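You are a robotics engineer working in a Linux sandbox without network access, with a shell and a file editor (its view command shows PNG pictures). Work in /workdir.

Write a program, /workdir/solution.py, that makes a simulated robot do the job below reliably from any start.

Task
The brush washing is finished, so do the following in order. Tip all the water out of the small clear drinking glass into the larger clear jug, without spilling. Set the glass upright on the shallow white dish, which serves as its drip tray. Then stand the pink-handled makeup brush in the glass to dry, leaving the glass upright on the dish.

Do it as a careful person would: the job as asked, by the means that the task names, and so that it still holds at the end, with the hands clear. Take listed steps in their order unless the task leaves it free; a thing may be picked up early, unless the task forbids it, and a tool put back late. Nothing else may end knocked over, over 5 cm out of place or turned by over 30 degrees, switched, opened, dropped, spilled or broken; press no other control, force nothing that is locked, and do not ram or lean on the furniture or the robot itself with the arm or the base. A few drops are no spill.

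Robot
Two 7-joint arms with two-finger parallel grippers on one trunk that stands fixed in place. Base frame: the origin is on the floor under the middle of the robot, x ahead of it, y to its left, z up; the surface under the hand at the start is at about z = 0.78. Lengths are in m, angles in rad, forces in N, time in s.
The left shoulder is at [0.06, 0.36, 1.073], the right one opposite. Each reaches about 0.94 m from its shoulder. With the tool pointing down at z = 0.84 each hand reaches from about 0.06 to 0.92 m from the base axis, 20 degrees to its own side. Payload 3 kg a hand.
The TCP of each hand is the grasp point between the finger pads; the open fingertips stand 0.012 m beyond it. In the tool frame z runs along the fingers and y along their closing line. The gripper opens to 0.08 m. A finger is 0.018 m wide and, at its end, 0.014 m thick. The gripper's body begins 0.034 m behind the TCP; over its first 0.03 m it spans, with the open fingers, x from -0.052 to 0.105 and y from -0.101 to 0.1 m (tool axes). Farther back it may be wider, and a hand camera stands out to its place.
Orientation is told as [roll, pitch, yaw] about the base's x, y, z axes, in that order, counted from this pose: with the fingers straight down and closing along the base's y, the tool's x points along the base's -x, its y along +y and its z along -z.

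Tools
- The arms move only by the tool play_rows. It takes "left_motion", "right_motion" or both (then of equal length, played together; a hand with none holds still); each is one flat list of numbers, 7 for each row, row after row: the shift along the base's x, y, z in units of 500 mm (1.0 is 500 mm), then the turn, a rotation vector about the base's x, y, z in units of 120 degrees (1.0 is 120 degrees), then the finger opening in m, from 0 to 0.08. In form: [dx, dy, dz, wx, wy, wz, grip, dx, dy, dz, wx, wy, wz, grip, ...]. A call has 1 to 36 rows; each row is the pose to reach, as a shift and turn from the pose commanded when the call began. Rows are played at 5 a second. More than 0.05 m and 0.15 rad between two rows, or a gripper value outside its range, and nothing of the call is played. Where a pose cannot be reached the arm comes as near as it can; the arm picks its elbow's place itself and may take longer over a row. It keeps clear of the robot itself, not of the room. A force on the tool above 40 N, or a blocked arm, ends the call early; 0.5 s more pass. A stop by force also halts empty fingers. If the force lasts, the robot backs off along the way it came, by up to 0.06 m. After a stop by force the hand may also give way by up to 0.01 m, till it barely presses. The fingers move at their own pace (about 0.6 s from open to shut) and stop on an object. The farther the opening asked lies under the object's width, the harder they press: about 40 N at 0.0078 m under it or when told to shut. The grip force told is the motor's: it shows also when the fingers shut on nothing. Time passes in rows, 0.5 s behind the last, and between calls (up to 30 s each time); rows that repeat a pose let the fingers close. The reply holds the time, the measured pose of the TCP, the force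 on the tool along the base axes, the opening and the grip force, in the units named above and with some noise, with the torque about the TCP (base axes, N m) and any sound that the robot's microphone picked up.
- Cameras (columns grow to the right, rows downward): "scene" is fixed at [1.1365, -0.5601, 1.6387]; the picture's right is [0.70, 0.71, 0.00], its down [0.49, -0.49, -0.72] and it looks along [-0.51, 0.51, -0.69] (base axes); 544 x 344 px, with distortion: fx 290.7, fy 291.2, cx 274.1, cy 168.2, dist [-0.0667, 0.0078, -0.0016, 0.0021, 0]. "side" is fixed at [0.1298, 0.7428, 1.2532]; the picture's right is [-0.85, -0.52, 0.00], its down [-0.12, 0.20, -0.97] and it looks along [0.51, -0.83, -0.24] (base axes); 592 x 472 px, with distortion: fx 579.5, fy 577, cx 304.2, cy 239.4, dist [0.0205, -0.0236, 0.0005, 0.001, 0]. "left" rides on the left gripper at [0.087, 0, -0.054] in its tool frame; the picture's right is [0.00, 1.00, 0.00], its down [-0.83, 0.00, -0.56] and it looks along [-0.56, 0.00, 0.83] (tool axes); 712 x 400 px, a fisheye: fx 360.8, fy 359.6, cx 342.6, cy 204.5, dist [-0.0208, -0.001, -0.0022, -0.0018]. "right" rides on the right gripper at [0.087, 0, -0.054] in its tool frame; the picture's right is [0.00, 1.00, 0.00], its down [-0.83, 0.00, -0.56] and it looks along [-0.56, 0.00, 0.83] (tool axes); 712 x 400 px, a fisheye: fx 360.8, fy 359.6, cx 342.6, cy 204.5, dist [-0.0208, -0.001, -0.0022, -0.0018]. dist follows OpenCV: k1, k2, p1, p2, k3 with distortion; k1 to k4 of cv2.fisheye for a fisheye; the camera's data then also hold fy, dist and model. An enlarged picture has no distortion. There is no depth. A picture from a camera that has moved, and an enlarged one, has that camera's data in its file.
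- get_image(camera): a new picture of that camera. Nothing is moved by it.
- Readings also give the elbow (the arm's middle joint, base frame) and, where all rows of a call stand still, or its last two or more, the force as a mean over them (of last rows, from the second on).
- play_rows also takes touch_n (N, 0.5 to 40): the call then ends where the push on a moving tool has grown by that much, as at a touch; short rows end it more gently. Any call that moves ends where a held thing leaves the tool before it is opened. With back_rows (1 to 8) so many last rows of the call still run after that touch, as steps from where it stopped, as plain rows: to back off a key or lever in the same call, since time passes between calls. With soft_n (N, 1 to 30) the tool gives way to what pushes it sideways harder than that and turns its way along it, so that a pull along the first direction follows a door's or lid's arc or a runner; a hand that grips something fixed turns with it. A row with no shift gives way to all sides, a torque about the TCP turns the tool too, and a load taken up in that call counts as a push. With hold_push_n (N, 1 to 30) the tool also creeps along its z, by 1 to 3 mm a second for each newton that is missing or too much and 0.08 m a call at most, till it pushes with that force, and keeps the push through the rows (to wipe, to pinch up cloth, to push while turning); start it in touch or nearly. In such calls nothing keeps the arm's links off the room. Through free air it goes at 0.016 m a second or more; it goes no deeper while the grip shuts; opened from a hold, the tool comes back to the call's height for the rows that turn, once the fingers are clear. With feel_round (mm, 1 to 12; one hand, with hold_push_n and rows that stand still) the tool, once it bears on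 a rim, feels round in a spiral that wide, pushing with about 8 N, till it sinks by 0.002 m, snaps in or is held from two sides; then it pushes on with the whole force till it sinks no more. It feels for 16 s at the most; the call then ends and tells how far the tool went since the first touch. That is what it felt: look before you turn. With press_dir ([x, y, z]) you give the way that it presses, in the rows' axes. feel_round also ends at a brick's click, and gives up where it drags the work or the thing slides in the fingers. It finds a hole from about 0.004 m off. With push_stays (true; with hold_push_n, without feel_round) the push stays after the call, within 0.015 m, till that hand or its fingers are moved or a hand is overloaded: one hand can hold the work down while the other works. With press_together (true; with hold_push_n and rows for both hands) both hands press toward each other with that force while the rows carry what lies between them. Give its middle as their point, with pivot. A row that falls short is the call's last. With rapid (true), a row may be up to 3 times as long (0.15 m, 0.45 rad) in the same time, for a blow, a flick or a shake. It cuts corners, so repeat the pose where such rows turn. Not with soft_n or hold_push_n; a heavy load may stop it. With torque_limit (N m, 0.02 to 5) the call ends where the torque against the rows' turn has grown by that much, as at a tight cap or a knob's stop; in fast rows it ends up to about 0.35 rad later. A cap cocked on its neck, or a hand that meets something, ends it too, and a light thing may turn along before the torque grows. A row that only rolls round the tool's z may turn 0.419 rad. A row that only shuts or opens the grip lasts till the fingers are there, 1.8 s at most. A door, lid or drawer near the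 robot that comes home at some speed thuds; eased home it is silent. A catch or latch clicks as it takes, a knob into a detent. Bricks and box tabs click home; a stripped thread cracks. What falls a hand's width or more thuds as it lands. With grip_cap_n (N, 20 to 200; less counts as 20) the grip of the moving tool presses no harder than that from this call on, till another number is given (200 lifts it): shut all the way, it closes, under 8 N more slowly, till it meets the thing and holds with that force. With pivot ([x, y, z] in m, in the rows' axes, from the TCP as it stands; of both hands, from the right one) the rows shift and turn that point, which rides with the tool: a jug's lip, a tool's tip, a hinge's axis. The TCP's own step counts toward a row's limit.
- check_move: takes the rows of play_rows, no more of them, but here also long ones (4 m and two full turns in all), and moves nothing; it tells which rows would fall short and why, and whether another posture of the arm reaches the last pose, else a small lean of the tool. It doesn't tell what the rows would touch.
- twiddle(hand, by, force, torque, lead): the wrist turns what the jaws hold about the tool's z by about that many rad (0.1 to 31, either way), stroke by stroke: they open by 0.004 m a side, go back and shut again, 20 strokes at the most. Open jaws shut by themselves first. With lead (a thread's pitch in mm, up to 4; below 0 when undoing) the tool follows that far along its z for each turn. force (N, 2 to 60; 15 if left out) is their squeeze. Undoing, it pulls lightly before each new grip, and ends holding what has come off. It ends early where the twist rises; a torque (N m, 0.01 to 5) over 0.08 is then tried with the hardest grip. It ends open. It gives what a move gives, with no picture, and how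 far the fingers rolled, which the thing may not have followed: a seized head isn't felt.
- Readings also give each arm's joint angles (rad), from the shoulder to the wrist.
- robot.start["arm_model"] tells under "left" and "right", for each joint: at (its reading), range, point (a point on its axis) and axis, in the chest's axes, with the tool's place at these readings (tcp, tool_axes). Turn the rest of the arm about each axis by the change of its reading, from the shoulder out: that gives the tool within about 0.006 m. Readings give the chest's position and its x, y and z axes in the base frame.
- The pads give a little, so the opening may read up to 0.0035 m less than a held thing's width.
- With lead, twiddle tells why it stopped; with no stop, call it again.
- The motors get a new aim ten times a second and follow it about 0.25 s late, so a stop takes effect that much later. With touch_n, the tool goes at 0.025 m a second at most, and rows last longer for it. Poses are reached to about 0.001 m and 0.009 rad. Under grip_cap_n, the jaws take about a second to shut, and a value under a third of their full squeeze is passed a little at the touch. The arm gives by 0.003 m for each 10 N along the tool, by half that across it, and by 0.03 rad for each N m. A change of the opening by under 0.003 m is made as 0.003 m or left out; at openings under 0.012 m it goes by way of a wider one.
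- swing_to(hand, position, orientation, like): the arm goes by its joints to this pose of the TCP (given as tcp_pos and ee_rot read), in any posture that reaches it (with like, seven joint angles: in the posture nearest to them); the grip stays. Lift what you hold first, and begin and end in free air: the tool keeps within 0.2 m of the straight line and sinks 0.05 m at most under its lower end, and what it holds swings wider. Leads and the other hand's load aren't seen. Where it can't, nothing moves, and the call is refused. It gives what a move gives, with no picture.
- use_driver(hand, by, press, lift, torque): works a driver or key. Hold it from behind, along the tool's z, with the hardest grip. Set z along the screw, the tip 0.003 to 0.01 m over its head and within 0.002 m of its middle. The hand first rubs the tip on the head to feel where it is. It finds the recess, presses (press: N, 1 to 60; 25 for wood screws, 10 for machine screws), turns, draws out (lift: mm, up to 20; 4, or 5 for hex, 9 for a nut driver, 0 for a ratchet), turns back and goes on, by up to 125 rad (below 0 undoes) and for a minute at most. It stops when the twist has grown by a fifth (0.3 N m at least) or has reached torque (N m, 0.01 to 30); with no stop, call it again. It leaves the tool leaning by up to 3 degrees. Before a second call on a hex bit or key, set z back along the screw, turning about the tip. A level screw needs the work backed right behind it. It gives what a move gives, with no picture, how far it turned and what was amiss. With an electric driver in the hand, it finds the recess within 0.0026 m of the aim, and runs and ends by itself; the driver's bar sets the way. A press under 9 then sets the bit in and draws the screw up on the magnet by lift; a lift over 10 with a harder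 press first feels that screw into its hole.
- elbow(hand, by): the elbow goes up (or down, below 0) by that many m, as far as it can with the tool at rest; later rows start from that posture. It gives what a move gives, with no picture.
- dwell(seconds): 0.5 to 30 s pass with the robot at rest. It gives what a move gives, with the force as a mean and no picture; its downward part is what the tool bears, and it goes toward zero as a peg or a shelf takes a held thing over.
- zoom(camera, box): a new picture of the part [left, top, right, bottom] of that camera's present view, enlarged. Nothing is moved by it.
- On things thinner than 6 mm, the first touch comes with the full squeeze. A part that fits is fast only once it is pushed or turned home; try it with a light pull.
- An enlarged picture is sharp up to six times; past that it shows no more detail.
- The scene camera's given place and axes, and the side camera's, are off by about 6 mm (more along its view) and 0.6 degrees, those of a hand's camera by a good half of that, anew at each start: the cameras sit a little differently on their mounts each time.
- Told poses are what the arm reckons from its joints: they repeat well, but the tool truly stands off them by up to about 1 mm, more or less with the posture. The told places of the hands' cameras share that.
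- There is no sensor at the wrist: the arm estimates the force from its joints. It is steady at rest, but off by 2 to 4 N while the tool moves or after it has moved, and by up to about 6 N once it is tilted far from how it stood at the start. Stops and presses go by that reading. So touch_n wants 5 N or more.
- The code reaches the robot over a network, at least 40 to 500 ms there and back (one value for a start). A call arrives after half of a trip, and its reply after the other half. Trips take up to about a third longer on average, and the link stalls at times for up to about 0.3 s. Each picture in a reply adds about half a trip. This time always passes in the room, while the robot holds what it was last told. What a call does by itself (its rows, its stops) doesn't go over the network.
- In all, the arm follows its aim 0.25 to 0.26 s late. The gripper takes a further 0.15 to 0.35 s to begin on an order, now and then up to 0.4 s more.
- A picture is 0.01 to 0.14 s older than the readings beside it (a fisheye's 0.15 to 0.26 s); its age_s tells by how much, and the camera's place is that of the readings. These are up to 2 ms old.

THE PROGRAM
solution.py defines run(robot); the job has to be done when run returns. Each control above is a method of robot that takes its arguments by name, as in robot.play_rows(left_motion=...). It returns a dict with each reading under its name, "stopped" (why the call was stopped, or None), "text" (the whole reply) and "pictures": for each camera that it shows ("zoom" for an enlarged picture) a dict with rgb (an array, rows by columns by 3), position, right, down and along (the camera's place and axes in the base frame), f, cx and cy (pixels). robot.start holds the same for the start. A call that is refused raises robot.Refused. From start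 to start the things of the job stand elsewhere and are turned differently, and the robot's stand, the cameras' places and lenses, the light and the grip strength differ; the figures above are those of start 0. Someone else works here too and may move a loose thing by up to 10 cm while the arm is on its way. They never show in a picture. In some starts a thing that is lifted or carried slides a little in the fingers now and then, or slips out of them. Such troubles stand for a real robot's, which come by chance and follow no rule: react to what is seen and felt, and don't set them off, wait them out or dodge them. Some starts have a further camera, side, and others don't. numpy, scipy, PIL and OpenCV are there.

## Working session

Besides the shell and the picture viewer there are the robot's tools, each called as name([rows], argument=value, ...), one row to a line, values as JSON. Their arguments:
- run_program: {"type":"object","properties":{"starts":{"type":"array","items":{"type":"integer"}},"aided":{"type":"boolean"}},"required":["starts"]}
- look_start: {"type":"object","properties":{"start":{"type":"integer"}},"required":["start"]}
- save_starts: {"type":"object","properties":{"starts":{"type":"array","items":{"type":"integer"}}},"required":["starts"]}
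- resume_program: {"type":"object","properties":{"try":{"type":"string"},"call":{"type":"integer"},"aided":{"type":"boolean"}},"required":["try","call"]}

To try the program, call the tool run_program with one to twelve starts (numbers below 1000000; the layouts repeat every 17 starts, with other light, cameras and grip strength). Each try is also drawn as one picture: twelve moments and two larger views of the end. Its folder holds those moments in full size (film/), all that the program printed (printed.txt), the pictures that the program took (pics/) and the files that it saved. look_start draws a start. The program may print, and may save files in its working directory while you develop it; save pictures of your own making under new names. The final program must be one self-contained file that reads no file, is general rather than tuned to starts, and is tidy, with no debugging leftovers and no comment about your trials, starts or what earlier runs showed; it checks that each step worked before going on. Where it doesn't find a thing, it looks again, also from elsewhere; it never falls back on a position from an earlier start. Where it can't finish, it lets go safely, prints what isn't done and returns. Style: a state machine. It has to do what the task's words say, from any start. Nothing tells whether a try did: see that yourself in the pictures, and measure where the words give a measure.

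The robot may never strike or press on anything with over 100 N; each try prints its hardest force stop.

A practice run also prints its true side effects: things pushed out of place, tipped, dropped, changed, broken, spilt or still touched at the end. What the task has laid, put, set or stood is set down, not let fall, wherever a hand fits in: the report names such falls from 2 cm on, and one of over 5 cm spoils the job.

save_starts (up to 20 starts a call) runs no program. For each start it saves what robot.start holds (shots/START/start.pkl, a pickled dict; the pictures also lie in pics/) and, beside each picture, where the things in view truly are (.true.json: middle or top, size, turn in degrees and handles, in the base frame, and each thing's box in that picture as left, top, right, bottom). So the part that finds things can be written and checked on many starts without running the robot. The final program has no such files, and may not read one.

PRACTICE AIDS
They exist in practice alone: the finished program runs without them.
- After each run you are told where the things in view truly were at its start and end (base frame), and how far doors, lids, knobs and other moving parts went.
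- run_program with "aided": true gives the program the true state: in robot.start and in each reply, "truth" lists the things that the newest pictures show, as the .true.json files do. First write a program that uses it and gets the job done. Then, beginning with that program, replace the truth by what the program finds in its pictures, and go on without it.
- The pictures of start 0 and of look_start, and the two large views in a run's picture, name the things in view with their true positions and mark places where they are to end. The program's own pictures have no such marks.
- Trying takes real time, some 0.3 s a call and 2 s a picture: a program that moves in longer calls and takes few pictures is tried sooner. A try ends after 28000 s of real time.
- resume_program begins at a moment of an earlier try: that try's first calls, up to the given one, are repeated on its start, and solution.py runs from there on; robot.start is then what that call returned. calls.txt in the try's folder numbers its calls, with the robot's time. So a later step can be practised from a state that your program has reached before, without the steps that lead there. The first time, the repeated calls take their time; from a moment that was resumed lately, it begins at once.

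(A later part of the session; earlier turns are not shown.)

View /workdir/runs/002_start9/pics/000_scene.png

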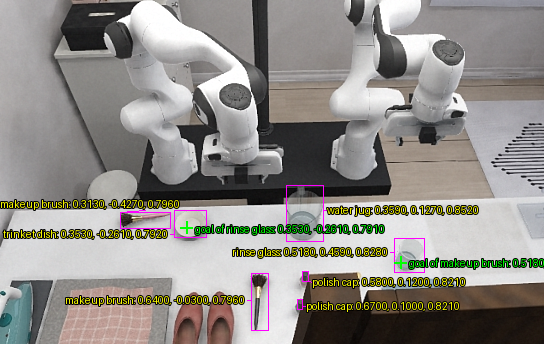

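View /workdir/runs/002_start9/pics/000_right.png

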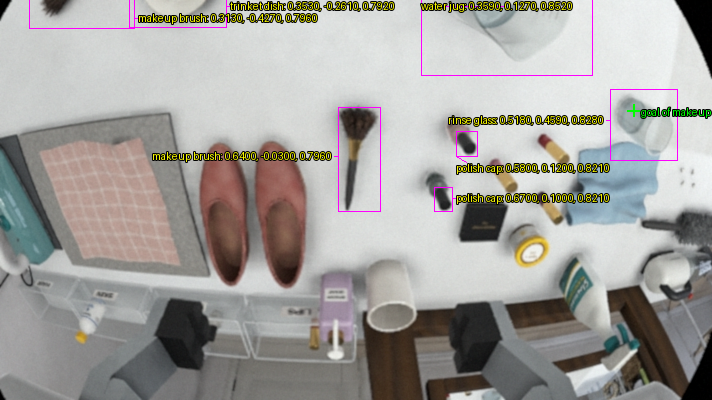

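```bash
cd /workdir; for c in scene right left side; do cat shots/9/pics/000_$c.true.json; echo; done
```

```text
{"time_s": 0.0, "things": [{"name": "rinse glass", "centre": [0.518, 0.459, 0.828], "size": [0.078, 0.074, 0.095], "yaw": 106.0, "tilt": 0, "foot_top_z": [0.78, 0.875], "box": [394, 238, 424, 272]}, {"name": "water jug", "centre": [0.359, 0.127, 0.852], "size": [0.173, 0.12, 0.145], "yaw": -177.0, "tilt": 0, "foot_top_z": [0.78, 0.925], "handles": [[0.279, 0.124, 0.86]], "box": [286, 185, 323, 241]}, {"name": "trinket dish", "centre": [0.353, -0.261, 0.792], "size": [0.11, 0.11, 0.024], "yaw": 88.0, "tilt": 0, "foot_top_z": [0.78, 0.804], "box": [174, 210, 206, 237]}, {"name": "makeup brush", "centre": [0.313, -0.427, 0.796], "size": [0.173, 0.031, 0.031], "yaw": -80.0, "tilt": 0, "foot_top_z": [0.78, 0.811], "box": [120, 212, 170, 228]}, {"name": "polish cap", "centre": [0.58, 0.12, 0.821], "size": [0.019, 0.019, 0.068], "yaw": 90.0, "tilt": 0, "foot_top_z": [0.787, 0.855], "box": [302, 271, 308, 281]}, {"name": "makeup brush", "centre": [0.64, -0.03, 0.796], "size": [0.173, 0.031, 0.031], "yaw": 176.0, "tilt": 0, "foot_top_z": [0.78, 0.811], "box": [251, 273, 268, 330]}, {"name": "polish cap", "centre": [0.67, 0.1, 0.821], "size": [0.019, 0.019, 0.068], "yaw": 110.0, "tilt": 0, "foot_top_z": [0.787, 0.855], "box": [297, 299, 302, 309]}]}
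{"time_s": 0.0, "things": [{"name": "rinse glass", "centre": [0.518, 0.459, 0.828], "size": [0.078, 0.074, 0.095], "yaw": 106.0, "tilt": 0, "foot_top_z": [0.78, 0.875], "box": [610, 89, 677, 160]}, {"name": "water jug", "centre": [0.359, 0.127, 0.852], "size": [0.173, 0.12, 0.145], "yaw": -177.0, "tilt": 0, "foot_top_z": [0.78, 0.925], "handles": [[0.279, 0.124, 0.86]], "box": [421, -111, 592, 75]}, {"name": "trinket dish", "centre": [0.353, -0.261, 0.792], "size": [0.11, 0.11, 0.024], "yaw": 88.0, "tilt": 0, "foot_top_z": [0.78, 0.804], "box": [129, -69, 226, 27]}, {"name": "makeup brush", "centre": [0.313, -0.427, 0.796], "size": [0.173, 0.031, 0.031], "yaw": -80.0, "tilt": 0, "foot_top_z": [0.78, 0.811], "box": [29, -48, 134, 28]}, {"name": "polish cap", "centre": [0.58, 0.12, 0.821], "size": [0.019, 0.019, 0.068], "yaw": 90.0, "tilt": 0, "foot_top_z": [0.787, 0.855], "box": [456, 131, 477, 156]}, {"name": "makeup brush", "centre": [0.64, -0.03, 0.796], "size": [0.173, 0.031, 0.031], "yaw": 176.0, "tilt": 0, "foot_top_z": [0.78, 0.811], "box": [338, 107, 380, 211]}, {"name": "polish cap", "centre": [0.67, 0.1, 0.821], "size": [0.019, 0.019, 0.068], "yaw": 110.0, "tilt": 0, "foot_top_z": [0.787, 0.855], "box": [434, 187, 452, 211]}]}
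{"time_s": 0.0, "things": [{"name": "rinse glass", "centre": [0.518, 0.459, 0.828], "size": [0.078, 0.074, 0.095], "yaw": 106.0, "tilt": 0, "foot_top_z": [0.78, 0.875], "box": [349, 94, 409, 167]}, {"name": "water jug", "centre": [0.359, 0.127, 0.852], "size": [0.173, 0.12, 0.145], "yaw": -177.0, "tilt": 0, "foot_top_z": [0.78, 0.925], "handles": [[0.279, 0.124, 0.86]], "box": [64, -39, 203, 123]}, {"name": "trinket dish", "centre": [0.353, -0.261, 0.792], "size": [0.11, 0.11, 0.024], "yaw": 88.0, "tilt": 0, "foot_top_z": [0.78, 0.804], "box": [-16, 36, 31, 110]}, {"name": "makeup brush", "centre": [0.313, -0.427, 0.796], "size": [0.173, 0.031, 0.031], "yaw": -80.0, "tilt": 0, "foot_top_z": [0.78, 0.811], "box": [-41, 56, -9, 99]}, {"name": "polish cap", "centre": [0.58, 0.12, 0.821], "size": [0.019, 0.019, 0.068], "yaw": 90.0, "tilt": 0, "foot_top_z": [0.787, 0.855], "box": [154, 162, 173, 181]}, {"name": "makeup brush", "centre": [0.64, -0.03, 0.796], "size": [0.173, 0.031, 0.031], "yaw": 176.0, "tilt": 0, "foot_top_z": [0.78, 0.811], "box": [93, 146, 132, 224]}, {"name": "polish cap", "centre": [0.67, 0.1, 0.821], "size": [0.019, 0.019, 0.068], "yaw": 110.0, "tilt": 0, "foot_top_z": [0.787, 0.855], "box": [159, 206, 175, 227]}]}
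{"time_s": 0.0, "things": [{"name": "rinse glass", "centre": [0.518, 0.459, 0.828], "size": [0.078, 0.074, 0.095], "yaw": 106.0, "tilt": 0, "foot_top_z": [0.78, 0.875], "box": [125, 372, 184, 458]}, {"name": "water jug", "centre": [0.359, 0.127, 0.852], "size": [0.173, 0.12, 0.145], "yaw": -177.0, "tilt": 0, "foot_top_z": [0.78, 0.925], "handles": [[0.279, 0.124, 0.86]], "box": [276, 253, 367, 346]}, {"name": "trinket dish", "centre": [0.353, -0.261, 0.792], "size": [0.11, 0.11, 0.024], "yaw": 88.0, "tilt": 0, "foot_top_z": [0.78, 0.804], "box": [337, 234, 378, 256]}, {"name": "makeup brush", "centre": [0.313, -0.427, 0.796], "size": [0.173, 0.031, 0.031], "yaw": -80.0, "tilt": 0, "foot_top_z": [0.78, 0.811], "box": [371, 206, 389, 241]}, {"name": "polish cap", "centre": [0.58, 0.12, 0.821], "size": [0.019, 0.019, 0.068], "yaw": 90.0, "tilt": 0, "foot_top_z": [0.787, 0.855], "box": [211, 280, 222, 301]}, {"name": "makeup brush", "centre": [0.64, -0.03, 0.796], "size": [0.173, 0.031, 0.031], "yaw": 176.0, "tilt": 0, "foot_top_z": [0.78, 0.811], "box": [190, 263, 258, 287]}, {"name": "polish cap", "centre": [0.67, 0.1, 0.821], "size": [0.019, 0.019, 0.068], "yaw": 110.0, "tilt": 0, "foot_top_z": [0.787, 0.855], "box": [176, 270, 187, 289]}]}
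```

save_starts(starts=[17,18,19,20,21,22,23,24,25,26,27,28,29,30,31,32,33,43,1009,50026])

```text
shots/17: start.pkl, pics/000_scene.true.json, pics/000_right.true.json, pics/000_left.true.json, pics/000_side.true.json
shots/18: start.pkl, pics/000_scene.true.json, pics/000_right.true.json, pics/000_left.true.json, pics/000_side.true.json
shots/19: start.pkl, pics/000_scene.true.json, pics/000_right.true.json, pics/000_left.true.json, pics/000_side.true.json
shots/20: start.pkl, pics/000_scene.true.json, pics/000_right.true.json, pics/000_left.true.json, pics/000_side.true.json
shots/21: start.pkl, pics/000_scene.true.json, pics/000_right.true.json, pics/000_left.true.json, pics/000_side.true.json
shots/22: start.pkl, pics/000_scene.true.json, pics/000_right.true.json, pics/000_left.true.json, pics/000_side.true.json
shots/23: start.pkl, pics/000_scene.true.json, pics/000_right.true.json, pics/000_left.true.json, pics/000_side.true.json
shots/24: start.pkl, pics/000_scene.true.json, pics/000_right.true.json, pics/000_left.true.json, pics/000_side.true.json
shots/25: start.pkl, pics/000_scene.true.json, pics/000_right.true.json, pics/000_left.true.json, pics/000_side.true.json
shots/26: start.pkl, pics/000_scene.true.json, pics/000_right.true.json, pics/000_left.true.json, pics/000_side.true.json
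shots/27: start.pkl, pics/000_scene.true.json, pics/000_right.true.json, pics/000_left.true.json, pics/000_side.true.json
shots/28: start.pkl, pics/000_scene.true.json, pics/000_right.true.json, pics/000_left.true.json, pics/000_side.true.json
shots/29: start.pkl, pics/000_scene.true.json, pics/000_right.true.json, pics/000_left.true.json, pics/000_side.true.json
shots/30: start.pkl, pics/000_scene.true.json, pics/000_right.true.json, pics/000_left.true.json, pics/000_side.true.json
shots/31: start.pkl, pics/000_scene.true.json, pics/000_right.true.json, pics/000_left.true.json, pics/000_side.true.json
shots/32: start.pkl, pics/000_scene.true.json, pics/000_right.true.json, pics/000_left.true.json, pics/000_side.true.json
shots/33: start.pkl, pics/000_scene.true.json, pics/000_right.true.json, pics/000_left.true.json, pics/000_side.true.json
shots/43: start.pkl, pics/000_scene.true.json, pics/000_right.true.json, pics/000_left.true.json, pics/000_side.true.json
shots/1009: start.pkl, pics/000_scene.true.json, pics/000_right.true.json, pics/000_left.true.json, pics/000_side.true.json
shots/50026: start.pkl, pics/000_scene.true.json, pics/000_right.true.json, pics/000_left.true.json, pics/000_side.true.json
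```

```bash
cd /workdir; python3 -c "
import pickle, json, glob, os
for s in sorted(map(int,os.listdir('shots'))):
    if s<17: continue
    d=pickle.load(open(f'shots/{s}/start.pkl','rb'))
    th={}
    for f in glob.glob(f'shots/{s}/pics/*.true.json'):
        for t in json.load(open(f))['things']: th.setdefault(t['name'],t)
    p=d['pictures']['left']
    print(s,s%17,d['left_tcp_pos'],len(d['pictures']),p['rgb'].shape,p['f'],p['cx'],p['model'],[t['centre'][:2] for n,t in sorted(th.items())],th['rinse glass']['size'],th['rinse glass']['foot_top_z'])
"
```

```text
17 0 [0.5028, 0.2879, 1.2177] 4 (400, 712, 3) 360.8 342.6 fisheye [[0.692, -0.426], [0.704, 0.265], [0.578, -0.171], [0.696, 0.081]] [0.078, 0.074, 0.095] [0.78, 0.875]
18 1 [0.5875, 0.3508, 1.236] 4 (400, 712, 3) 360.8 342.6 fisheye [[0.806, -0.235], [0.732, 0.442], [0.629, -0.16], [0.723, 0.052]] [0.078, 0.074, 0.095] [0.78, 0.875]
19 2 [0.4392, 0.3286, 1.2482] 4 (400, 712, 3) 360.8 342.6 fisheye [[0.755, -0.307], [0.564, 0.358], [0.586, -0.179], [0.667, 0.08]] [0.078, 0.074, 0.095] [0.78, 0.875]
20 3 [0.5861, 0.3628, 1.2505] 4 (400, 712, 3) 360.8 342.6 fisheye [[0.62, -0.355], [0.651, 0.284], [0.592, -0.11], [0.631, 0.095]] [0.078, 0.074, 0.095] [0.78, 0.875]
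21 4 [0.5543, 0.4037, 1.3033] 4 (400, 712, 3) 360.8 342.6 fisheye [[0.594, -0.442], [0.717, 0.464], [0.603, -0.199], [0.594, 0.087]] [0.078, 0.074, 0.095] [0.78, 0.875]
22 5 [0.46, 0.2959, 1.245] 4 (400, 712, 3) 360.8 342.6 fisheye [[0.653, -0.279], [0.764, 0.375], [0.598, -0.138], [0.635, 0.077]] [0.078, 0.074, 0.095] [0.78, 0.875]
23 6 [0.4887, 0.2506, 1.2155] 4 (400, 712, 3) 360.8 342.6 fisheye [[0.632, -0.35], [0.681, 0.251], [0.633, -0.175], [0.699, 0.022]] [0.078, 0.074, 0.095] [0.78, 0.875]
24 7 [0.5835, 0.2792, 1.2288] 4 (400, 712, 3) 360.8 342.6 fisheye [[0.702, -0.561], [0.564, 0.322], [0.665, -0.246], [0.677, -0.006]] [0.078, 0.074, 0.095] [0.78, 0.875]
25 8 [0.5607, 0.2233, 1.2809] 4 (400, 712, 3) 360.8 342.6 fisheye [[0.64, -0.407], [0.647, 0.291], [0.721, -0.238], [0.596, 0.015]] [0.078, 0.074, 0.095] [0.78, 0.875]
26 9 [0.4535, 0.3457, 1.244] 4 (400, 712, 3) 360.8 342.6 fisheye [[0.59, 0.28], [0.313, -0.427], [0.58, 0.12], [0.58, 0.12], [0.73, -0.142], [0.518, 0.459], [0.883, -0.055], [0.353, -0.261], [0.359, 0.127]] [0.078, 0.074, 0.095] [0.78, 0.875]
27 10 [0.534, 0.3907, 1.21] 4 (400, 712, 3) 360.8 342.6 fisheye [[0.567, -0.278], [0.685, 0.296], [0.611, -0.075], [0.638, 0.111]] [0.078, 0.074, 0.095] [0.78, 0.875]
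28 11 [0.4713, 0.2158, 1.2484] 4 (400, 712, 3) 360.8 342.6 fisheye [[0.683, -0.367], [0.757, 0.242], [0.614, -0.178], [0.643, 0.064]] [0.078, 0.074, 0.095] [0.78, 0.875]
29 12 [0.5356, 0.2582, 1.2275] 4 (400, 712, 3) 360.8 342.6 fisheye [[0.744, -0.325], [0.662, 0.286], [0.74, -0.12], [0.696, 0.09]] [0.078, 0.074, 0.095] [0.78, 0.875]
30 13 [0.54, 0.3749, 1.2227] 4 (400, 712, 3) 360.8 342.6 fisheye [[0.738, -0.273], [0.741, 0.261], [0.651, -0.114], [0.594, 0.079]] [0.078, 0.074, 0.095] [0.78, 0.875]
31 14 [0.4527, 0.2612, 1.306] 4 (400, 712, 3) 360.8 342.6 fisheye [[0.807, -0.284], [0.743, 0.315], [0.628, -0.139], [0.74, 0.027]] [0.078, 0.074, 0.095] [0.78, 0.875]
32 15 [0.5414, 0.3582, 1.2529] 4 (400, 712, 3) 360.8 342.6 fisheye [[0.612, -0.381], [0.622, 0.337], [0.574, -0.042], [0.571, 0.152]] [0.078, 0.074, 0.095] [0.78, 0.875]
33 16 [0.4363, 0.2815, 1.2535] 4 (400, 712, 3) 360.8 342.6 fisheye [[0.676, -0.448], [0.735, 0.447], [0.646, -0.181], [0.725, 0.047]] [0.078, 0.074, 0.095] [0.78, 0.875]
43 9 [0.3913, 0.3918, 1.2625] 4 (400, 712, 3) 360.8 342.6 fisheye [[0.313, -0.427], [0.518, 0.459], [0.353, -0.261], [0.359, 0.127]] [0.078, 0.074, 0.095] [0.78, 0.875]
1009 6 [0.5322, 0.2824, 1.2342] 4 (400, 712, 3) 360.8 342.6 fisheye [[0.632, -0.35], [0.681, 0.251], [0.633, -0.175], [0.699, 0.022]] [0.078, 0.074, 0.095] [0.78, 0.875]
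50026 12 [0.4411, 0.2664, 1.2202] 4 (400, 712, 3) 360.8 342.6 fisheye [[0.744, -0.325], [0.662, 0.286], [0.74, -0.12], [0.696, 0.09]] [0.078, 0.074, 0.095] [0.78, 0.875]
```

```bash
cd /workdir; mkdir -p dev; cat > dev/common.py <<'EOF'
import numpy as np, cv2, pickle
from scipy.spatial.transform import Rotation as Rot
R0=np.diag([-1.,1.,-1.])
def tool_R(rpy): return Rot.from_euler('xyz',rpy).as_matrix()@R0
def rpy_of(R): return Rot.from_matrix(R@R0).as_euler('xyz')
def project(p,P):
    P=np.asarray(P,float); d=P-p['position']
    x,y,z=d@p['right'],d@p['down'],d@p['along']
    fy=p.get('fy',p['f']); k=p.get('dist')
    if p.get('model')=='fisheye':
        r=np.hypot(x,y)+1e-12; t=np.arctan2(r,z); t2=t*t
        s=t*(1+t2*(k[0]+t2*(k[1]+t2*(k[2]+t2*k[3]))))/r
        a,b=x*s,y*s
    else:
        a,b=x/z,y/z
        if k is not None:
            r2=a*a+b*b; g=1+r2*(k[0]+r2*(k[1]+r2*k[4]))
            a,b=a*g+2*k[2]*a*b+k[3]*(r2+2*a*a),b*g+k[2]*(r2+2*b*b)+2*k[3]*a*b
    return np.stack([p['cx']+p['f']*a,p['cy']+fy*b],-1)
EOF
cat dev/common.py > solution.py; cat >> solution.py <<'EOF'
LOG=[]
def keep(name,r):
    for c,p in r['pictures'].items(): LOG.append((name,c,p,{k:v for k,v in r.items() if k!='pictures'}))
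def zoomat(robot,cam,pic,P,half,name):
    u,v=project(pic,P)
    r=robot.zoom(camera=cam,box=[int(u-half),int(v-half*.75),int(u+half),int(v+half*.75)]); keep(name,r); 
    print(name,{k:(v if k!='rgb' else v.shape) for k,v in r['pictures']['zoom'].items()}); return r
def run(robot):
    s=robot.start
    print(s.get('truth'))
    side=s['pictures']['side']
    zoomat(robot,'side',side,[.704,.265,.835],60,'glass')
    zoomat(robot,'side',side,[.696,.081,.852],90,'jug')
    zoomat(robot,'side',side,[.578,-.171,.79],45,'dish')
    zoomat(robot,'side',side,[.692,-.426,.79],45,'brush')
    r=robot.swing_to(hand='left',position=[.5,.15,1.1],orientation=[0,0,0.55]); print(r['text'])
    zoomat(robot,'side',side,[.5,.15,1.16],150,'grip1')
    r=robot.swing_to(hand='left',position=[.5,.15,1.1],orientation=[0,0,0.55+1.57]); print(r['text'])
    zoomat(robot,'side',side,[.5,.15,1.16],150,'grip2')
    r=robot.play_rows(left_motion=[0,0,0.02,0,0,0,0.08]); print(r['text'], list(r), list(r['pictures']))
    r=robot.check_move(left_motion=[0,0,0.02,0,0,0,0.08,2,0,0,0,0,0,0.08]); print(r)
    pickle.dump(LOG,open('log.pkl','wb'))
EOF
```

```text
(no output)
```

run_program(starts=[0], aided=true)

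```text
start 0: the program ran to its end; ended at 9 s after 10 calls; force stops 0; side effects: none; picture: runs/004_start0/film.png
truly, at the start (base frame, m): rinse glass middle [0.704, 0.265, 0.828], turned 93.0 degrees; water jug middle [0.696, 0.081, 0.852], turned 10.0 degrees; trinket dish middle [0.578, -0.171, 0.792], turned 33.0 degrees; makeup brush middle [0.692, -0.426, 0.796], turned -162.0 degrees
truly, at the end (base frame, m): rinse glass middle [0.704, 0.265, 0.828], turned 93.0 degrees; water jug middle [0.696, 0.081, 0.852], turned 10.0 degrees; trinket dish middle [0.578, -0.171, 0.792], turned 33.0 degrees; makeup brush middle [0.692, -0.426, 0.796], turned -162.0 degrees; polish cap middle [0.83, 0.12, 0.821], turned 90.0 degrees
 ]), 'down': array([-0.124 ,  0.2022, -0.9715]), 'along': array([ 0.5078, -0.8281, -0.2372]), 'f': 1145.1, 'cx': 306.4, 'cy': 362.6, 'age_s': 0.118, 'rgb': (476, 592, 3)}
time: 8.4
left_tcp_pos: [0.4999, 0.1499, 1.1101]
left_ee_rot: [0.0, 0.002, 2.117]
left_ft_force: [-0.6, -0.1, 1.3]
left_wrist_torque: [0.09, -0.11, 0.06]
left_grip_width: 0.08
left_grip_force: 0.1
left_joint angles: [-1.314, -1.339, 1.107, 2.093, 1.126, 1.836, 1.735]
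left_elbow: [0.0552, 0.052, 1.1822]
right_tcp_pos: [0.5901, -0.1477, 1.2494]
right_ee_rot: [0.0, -0.002, 0.0]
right_ft_force: [0.7, 1.0, 0.3]
right_wrist_torque: [-0.23, 0.0, 0.0]
right_grip_width: 0.08
right_grip_force: 0.0
right_joint angles: [0.293, 0.045, 0.091, 1.555, -0.005, 1.541, 0.382]
right_elbow: [0.15, -0.3251, 1.3851]
left joints allow a turn about the tool's z of: [5.934, -0.349]
chest position: [0.0001, -0.0, 1.0728]
chest axes: [[1.0, 0.0, 0.0], [0.0, 1.0, 0.0], [0.0, 0.0, 1.0]] ['stopped', 'text', 'time', 'left_tcp_pos', 'left_ee_rot', 'left_ft_force', 'left_wrist_torque', 'left_grip_width', 'left_grip_force', 'left_joint angles', 'left_elbow', 'right_tcp_pos', 'right_ee_rot', 'right_ft_force', 'right_wrist_torque', 'right_grip_width', 'right_grip_force', 'right_joint angles', 'right_elbow', "left joints allow a turn about the tool's z of", 'chest position', 'chest axes', 'truth', 'pictures'] []
{'stopped': None, 'text': 'left hand would fall short: row 2 (row 2: joint 7 at its end (1 is at the shoulder); short by 0.721 m and 0.0 rad; no clear posture reaches the last pose from here)', 'left hand would fall short': 'row 2 (row 2: joint 7 at its end (1 is at the shoulder); short by 0.721 m and 0.0 rad; no clear posture reaches the last pose from here)', 'truth': [{'name': 'rinse glass', 'centre': [0.704, 0.265, 0.828], 'size': [0.078, 0.074, 0.095], 'yaw': 93.0, 'tilt': 0, 'foot_top_z': [0.78, 0.875]}, {'name': 'water jug', 'centre': [0.696, 0.081, 0.852], 'size': [0.173, 0.12, 0.145], 'yaw': 10.0, 'tilt': 0, 'foot_top_z': [0.78, 0.925], 'handles': [[0.775, 0.095, 0.86]]}, {'name': 'trinket dish', 'centre': [0.578, -0.171, 0.792], 'size': [0.11, 0.11, 0.024], 'yaw': 33.0, 'tilt': 0, 'foot_top_z': [0.78, 0.804]}, {'name': 'makeup brush', 'centre': [0.692,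 -0.426, 0.796], 'size': [0.173, 0.031, 0.031], 'yaw': -162.0, 'tilt': 0, 'foot_top_z': [0.78, 0.811]}, {'name': 'polish cap', 'centre': [0.83, 0.12, 0.821], 'size': [0.019, 0.019, 0.068], 'yaw': 90.0, 'tilt': 0, 'foot_top_z': [0.787, 0.855]}], 'pictures': {}}
```

```bash
cd /workdir; ls -R runs/004_start0 | head -50; cat runs/004_start0/calls.txt; grep -E "^(glass|jug|grip)" runs/004_start0/printed.txt; python3 -c "
import cv2,numpy as np,glob
fs=sorted(glob.glob('runs/004_start0/pics/*zoom*.png')); print(fs)
ims=[cv2.resize(cv2.imread(f),(592,444)) for f in fs]
cv2.imwrite('/tmp/a.png',np.vstack([np.hstack(ims[:3]),np.hstack(ims[3:6])]))
"
```

```text
runs/004_start0:
calls.txt
film
film.png
log.pkl
pics
printed.txt
solution.py

runs/004_start0/film:
00_0s.png
01_0s.png
02_0s.png
03_7s.png
04_7s.png
05_7s.png
06_7s.png
07_7s.png
08_7s.png
09_9s.png
10_9s.png
11_9s.png

runs/004_start0/pics:
000_left.json
000_left.png
000_right.json
000_right.png
000_scene.json
000_scene.png
000_side.json
000_side.png
001_zoom.json
001_zoom.png
002_zoom.json
002_zoom.png
003_zoom.json
003_zoom.png
004_zoom.json
004_zoom.png
006_zoom.json
006_zoom.png
009_zoom.json
009_zoom.png
1 0.2 s zoom
2 0.7 s zoom
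3 1.2 s zoom
4 1.6 s zoom
5 3.5 s swing_to
6 3.9 s zoom
7 6.9 s swing_to
8 7.2 s zoom
9 8.4 s play_rows
10 8.7 s check_move
glass {'position': array([0.1298, 0.7428, 1.2532]), 'right': array([-0.8525, -0.5227,  0.    ]), 'down': array([-0.124 ,  0.2022, -0.9715]), 'along': array([ 0.5078, -0.8281, -0.2372]), 'f': 2864.6, 'cx': 1170.0, 'cy': -626.0, 'age_s': 0.121, 'rgb': (476, 592, 3)}
jug {'position': array([0.1298, 0.7428, 1.2532]), 'right': array([-0.8525, -0.5227,  0.    ]), 'down': array([-0.124 ,  0.2022, -0.9715]), 'along': array([ 0.5078, -0.8281, -0.2372]), 'f': 1907.5, 'cx': 579.4, 'cy': -141.6, 'age_s': 0.136, 'rgb': (476, 592, 3)}
grip1 {'position': array([0.1298, 0.7428, 1.2532]), 'right': array([-0.8525, -0.5227,  0.    ]), 'down': array([-0.124 ,  0.2022, -0.9715]), 'along': array([ 0.5078, -0.8281, -0.2372]), 'f': 1145.1, 'cx': 306.4, 'cy': 362.6, 'age_s': 0.135, 'rgb': (476, 592, 3)}
grip2 {'position': array([0.1298, 0.7428, 1.2532]), 'right': array([-0.8525, -0.5227,  0.    ]), 'down': array([-0.124 ,  0.2022, -0.9715]), 'along': array([ 0.5078, -0.8281, -0.2372]), 'f': 1145.1, 'cx': 306.4, 'cy': 362.6, 'age_s': 0.118, 'rgb': (476, 592, 3)}
['runs/004_start0/pics/001_zoom.png', 'runs/004_start0/pics/002_zoom.png', 'runs/004_start0/pics/003_zoom.png', 'runs/004_start0/pics/004_zoom.png', 'runs/004_start0/pics/006_zoom.png', 'runs/004_start0/pics/009_zoom.png']
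```

View /tmp/a.png

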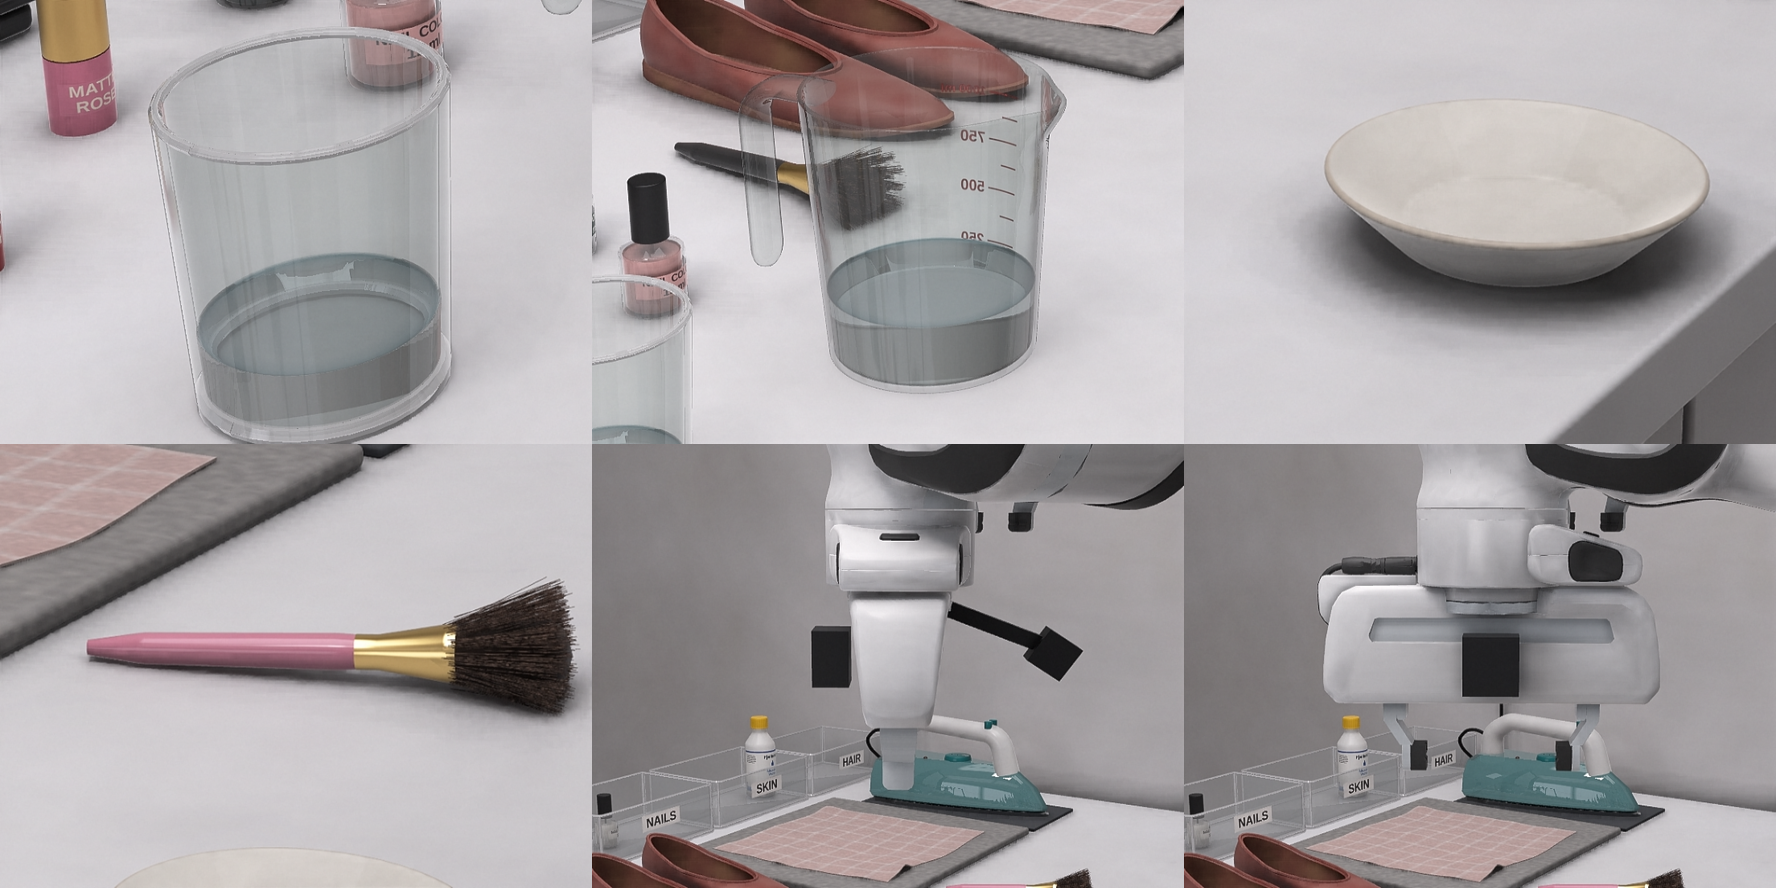

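```bash
cd /workdir; cat > dev/meas.py <<'EOF'
import sys; sys.path.insert(0,'dev')
from common import *
from scipy.optimize import least_squares
L=pickle.load(open('runs/004_start0/log.pkl','rb'))
D={n:p for n,c,p,r in L}
def back(p,uv,z):
    uv=np.array(uv,float)*[1,476/444]
    d=p['along']+np.outer((uv[:,0]-p['cx'])/p['f'],p['right'])+np.outer((uv[:,1]-p['cy'])/p['f'],p['down'])
    return p['position']+d*((z-p['position'][2])/d[:,2])[:,None]
t=np.linspace(0,2*np.pi,90)
def circ(im,p,c,r,z,col):
    uv=project(p,np.c_[c[0]+r*np.cos(t),c[1]+r*np.sin(t),0*t+z])
    for u in uv: cv2.circle(im,tuple(int(round(a*2)) for a in u),1,col,-1)
def fit(P):
    return least_squares(lambda q:np.hypot(P[:,0]-q[0],P[:,1]-q[1])-q[2],[*P[:,:2].mean(0),.03]).x
out=[]
p=D['glass']; im=cv2.resize(p['rgb'][...,::-1],None,fx=2,fy=2)
q=fit(back(p,[(150,108),(255,164),(450,78),(340,29),(200,52),(400,133)],.875)); print('glass top',q)
circ(im,p,q,q[2],.875,(0,0,255)); circ(im,p,q,.033,.78,(0,255,0)); out.append(im[:,200:1000])
p=D['jug']; im=cv2.resize(p['rgb'][...,::-1],None,fx=2,fy=2)
q=fit(back(p,[(831-592,365),(870-592,388),(930-592,393),(1000-592,378),(1037-592,340)],.78)); print('jug base',q)
circ(im,p,q,q[2],.78,(0,0,255)); circ(im,p,q,.06,.925,(0,255,0)); out.append(im[:,250:1050])
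p=D['dish']; q=fit(back(p,[(1324-1184,172),(1520-1184,98),(1710-1184,183),(1520-1184,250)],.803)); print('dish',q)
print(fit(back(p,[(1440-1184,276),(1520-1184,287),(1600-1184,277)],.78)))
print(fit(back(p,[(1405-1184,210),(1440-1184,187),(1520-1184,176),(1600-1184,190),(1625-1184,212)],.79)))
p=D['brush']; P=back(p,[(87,647-444),(355,651-444),(455,655-444),(578,650-444),(300,633-444),(300,668-444)],.79); print(P, np.linalg.norm(P-P[0],axis=1))
cv2.imwrite('/tmp/a.png',np.hstack(out))
EOF
python3 dev/meas.py
```

```text
glass top [0.70586007 0.25879496 0.04086934]
jug base [0.68438686 0.06714618 0.05228775]
dish [ 0.57643544 -0.1863791   0.05668438]
[ 0.5791721  -0.19013306  0.03894913]
[ 0.57229882 -0.18041681  0.03236978]
[[ 0.76806938 -0.40797766  0.79      ]
 [ 0.68303633 -0.45465817  0.79      ]
 [ 0.65026707 -0.4693292   0.79      ]
 [ 0.61461486 -0.49797074  0.79      ]
 [ 0.709385   -0.46334112  0.79      ]
 [ 0.6914256  -0.42671559  0.79      ]] [0.         0.09700356 0.13282092 0.17789617 0.08067818 0.07890107]
```

View /tmp/a.png

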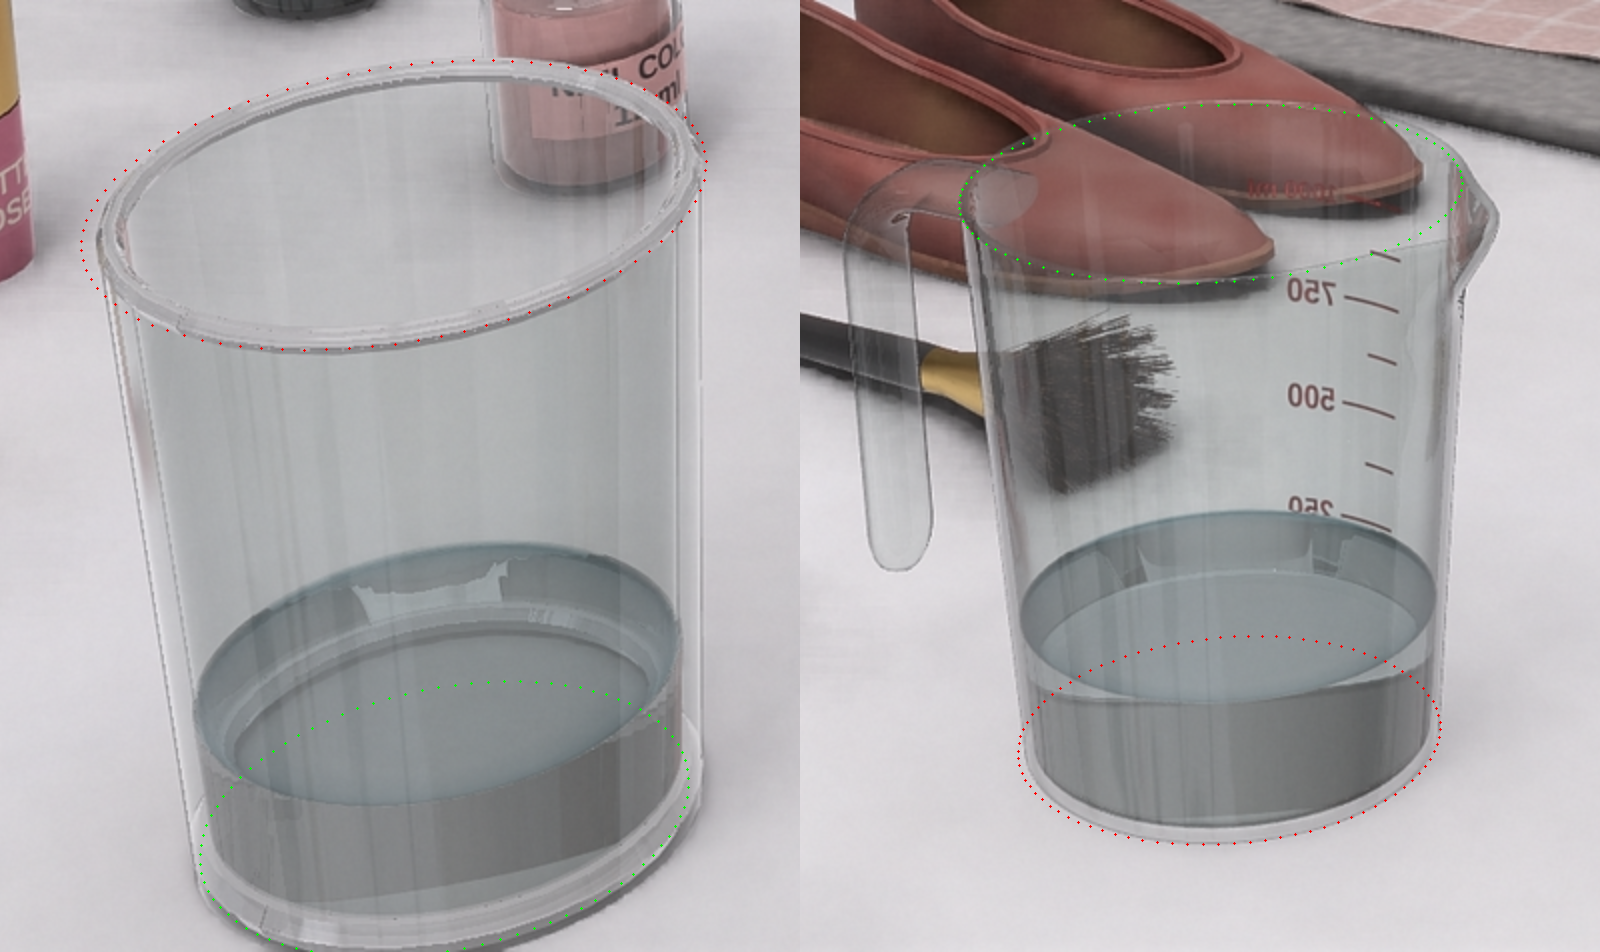

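```bash
cd /workdir; cat > dev/kin.py <<'EOF'
import numpy as np
from scipy.spatial.transform import Rotation as Rot
UP=np.array([0.,0.,1.])
def unit(v):
    v=np.asarray(v,float); return v/np.linalg.norm(v)
def heading(a): return np.array([np.cos(a),np.sin(a),0.])
def turn(axis,a): return Rot.from_rotvec(unit(axis)*a).as_matrix()
def aim(yaw,dip):
    z=heading(yaw)*np.cos(dip)-UP*np.sin(dip); x=heading(yaw)*np.sin(dip)+UP*np.cos(dip)
    return np.column_stack([x,np.cross(z,x),z])
HAND=np.array([(0,y,-.054,.021) for y in (-.082,-.04,0,.04,.082)]+[(0,y,-.08,.03) for y in (-.075,-.03,.03,.075)]
  +[(-.038,0,-.068,.014),(-.038,0,-.082,.014),(.087,0,-.054,.018),(0,.065,-.125,.03),(0,-.065,-.125,.03)]
  +[(0,0,z,.047) for z in (-.14,-.18,-.22,-.25)]+[(0,s*.05,z,.011) for s in (-1,1) for z in (0,-.02)])
class Arm:
    def __init__(s,model,chest):
        s.at=np.array(model['at']); s.lo,s.hi=np.array(model['range']).T
        s.pt=np.array(model['point'])+chest; s.ax=np.array([unit(a) for a in model['axis']])
        s.tcp=np.array(model['tcp'])+chest; s.R=Rot.from_matrix(np.array(model['tool_axes']).T).as_matrix()
        s.K=np.array([np.cross(np.eye(3),a) for a in s.ax])
        E,W=s.pt[3],s.pt[4]; f=s.ax[4]*np.sign(s.ax[4]@(W-E)); b=s.ax[5]
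        sp=[(3,E+k*.045*s.ax[3],.07) for k in (-1,1)]+[(3,W-.33*f,.07),(4,W-.24*f,.062),(4,W-.16*f+.05*b,.045),(4,W-.09*f+.08*b,.04),(4,W+.08*b,.052),(4,W,.056)]
        sp+=[(6,s.tcp+s.R@h[:3],h[3]) for h in HAND]
        s.link=np.array([a[0] for a in sp]); s.sp=np.array([a[1] for a in sp]); s.sr=np.array([a[2] for a in sp])
    def frames(s,q):
        d=np.atleast_2d(q)-s.at; n=len(d)
        Rs=np.empty((n,7,3,3)); ts=np.empty((n,7,3)); R=np.tile(np.eye(3),(n,1,1)); t=np.zeros((n,3))
        for i in range(7):
            Q=np.eye(3)+np.sin(d[:,i])[:,None,None]*s.K[i]+(1-np.cos(d[:,i]))[:,None,None]*(s.K[i]@s.K[i])
            t=t+np.einsum('nij,nj->ni',R,s.pt[i]-Q@s.pt[i]); R=R@Q; Rs[:,i]=R; ts[:,i]=t
        return Rs,ts
    def fk(s,q):
        Rs,ts=s.frames(q); p=Rs[:,6]@s.tcp+ts[:,6]; ax=np.einsum('nkij,kj->nki',Rs,s.ax); pt=np.einsum('nkij,kj->nki',Rs,s.pt)+ts
        J=np.concatenate([np.cross(ax,p[:,None]-pt),ax],2).transpose(0,2,1)
        return p,Rs[:,6]@s.R,J
    def spheres(s,q):
        Rs,ts=s.frames(q); return np.einsum('nkij,kj->nki',Rs[:,s.link],s.sp)+ts[:,s.link]
    def solve(s,q,p,R,iters=40,margin=.05):
        q=np.array(np.atleast_2d(q),float); W=np.array([1,1,1,.3,.3,.3])
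        for _ in range(iters):
            P,Q,J=s.fk(q); e=np.c_[p-P,Rot.from_matrix(R@Q.transpose(0,2,1)).as_rotvec()]*W
            J=J*W[:,None]; free=np.ones_like(q)
            for _ in range(2):
                Jf=J*free[:,None]
                dq=(Jf.transpose(0,2,1)@np.linalg.solve(Jf@Jf.transpose(0,2,1)+1e-4*np.eye(6),e[...,None]))[...,0]
                free=free*~(((q<=s.lo+margin)&(dq<0))|((q>=s.hi-margin)&(dq>0)))
            dq*=np.minimum(1,.4/(np.abs(dq).max(1,keepdims=True)+1e-9)); q=np.clip(q+dq,s.lo+margin,s.hi-margin)
        P,Q,J=s.fk(q); e=np.c_[p-P,Rot.from_matrix(R@Q.transpose(0,2,1)).as_rotvec()]*W
        return q,np.linalg.norm(e,axis=1)
def clearance(arm,q,cyls,table=.78):
    P=arm.spheres(q); r=arm.sr
    floor=(P[...,2]-r-table)
    c=np.full(P.shape[:2],1.)
    for x,y,rad,top in cyls:
        a=np.hypot(P[...,0]-x,P[...,1]-y)-rad; b=P[...,2]-top
        c=np.minimum(c,np.hypot(np.maximum(a,0),np.maximum(b,0))+np.minimum(np.maximum(a,b),0)-r)
    return floor[:,:8].min(1),c.min(1)
EOF
cat > dev/explore.py <<'EOF'
import sys; sys.path.insert(0,'dev')
from kin import *
import pickle,json,glob
np.set_printoptions(precision=2,suppress=True,linewidth=200)
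def truth(s):
    th={}
    for t in json.load(open(f'shots/{s}/pics/000_scene.true.json'))['things']+json.load(open(f'shots/{s}/pics/000_left.true.json'))['things']+json.load(open(f'shots/{s}/pics/000_right.true.json'))['things']: th.setdefault(t['name'],t)
    j=th['water jug']; h=heading(np.radians(j['yaw'])); c=np.array(j['centre'])-.0135*h
    return np.array(th['rinse glass']['centre']),c,h,np.array(th['trinket dish']['centre']),th['makeup brush']
d=pickle.load(open('shots/0/start.pkl','rb'))
L=Arm(d['arm_model']['left'],np.array(d['chest position'])); Rr=Arm(d['arm_model']['right'],np.array(d['chest position']))
rng=np.random.default_rng(0)
if __name__=='__main__':
  for s in range(17):
    g,j,h,dish,b=truth(s); cyl=[(*j[:2],.062,.925),(*(j+.09*h)[:2],.015,.925),(*(j-.06*h)[:2],.015,.925)]
    for name,c,z in (('glass',g,.835),('dish',dish,.846)):
        row=[]
        for yaw in range(-90,46,15):
            R=aim(np.radians(yaw),.087); p=np.r_[c[:2],z]-.005*R[:,2]
            q,e=L.solve(rng.uniform(L.lo,L.hi,(100,7))*[.5,.7,.5,1,1,1,1],p,R,50,.12)
            fl,cl=clearance(L,q,cyl); sc=np.where(e<1e-3,np.minimum(fl,cl),-1); k=sc.argmax()
            row.append(int(sc[k]*1000) if sc[k]>-1 else None)
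        print(s,name,' '.join('%4s'%('-' if v is None else v) for v in row))
EOF
time python3 dev/explore.py
```

```text
0 glass   47   57   75   82   72   51   27    8  -11  -37
0 dish  -14   39   62    -  105  115  107   97   89   71
1 glass   27   39   51   70  105  104   95   72  105  104
1 dish  -37   -8    9   36   55   75   98   95   85    -
2 glass   80   80   87  105  105  105   85  105  101   81
2 dish  -35   30   55    -  101  116  106   96   86    -
3 glass   59   66   83   85   60   36   17    0  -28  -21
3 dish  -58  -34  -15    7   29   48   73   90   95   89
4 glass   31   42   52   69  104  105  100   53  103   87
4 dish  -65  -44   18    -   88  109  103   91   80    -
5 glass   22   36   51   75  105  105   62   59   74   13
5 dish  -63  -30  -34   -5    8   29   51   77   89   82
6 glass   52   62   82  105  105   89   69   48   28    3
6 dish  -47  -24    3    -   41   64   88   93   81    -
7 glass   79   80   91  105  105  104   75  104  105  104
7 dish -100  -44    8    -   50   71   90   68    -    -
8 glass   60   67   82  105  105  100   67   60   38   17
8 dish  -86  -49  -89  -38   28   35   66    -    -    -
9 glass   93   87   86   94  105  104  104   84   63   46
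9 dish   27   57   40  115  116  109  101   95   89    -
10 glass   51   59   64   54   46   20   -4  -22  -32  -57
10 dish  -78  -34  -39  -20    3   29   42   51   63   76
11 glass   32   45   66   79   54   34    7   -9  -30  -51
11 dish  -64  -43   17    -   62   83  105   94   83    -
12 glass   57   64   80  105   99   89   68   48   28    7
12 dish  -75  -80  -48  -17    9   28   48   70   74    -
13 glass   36   48   68   80   58   37  -13   -7  -21  -79
13 dish  -61  -87  -47  -42   -6   14   34   55   81   78
14 glass   34   45   61   93  105  104   28  105   91   65
14 dish  -24  -34   -5   11   31   54   80   88   89   74
15 glass   66   70   81   86   72   47   28    7  -16  -33
15 dish  -95  -73  -51  -34  -12    6   27   48   72   82
16 glass   25   38   49   68  104  105   96   68  105  104
16 dish  -34  -18   10   28   47   70   96   91   77    -
real	0m14.927s
user	0m14.558s
sys	0m0.177s
```

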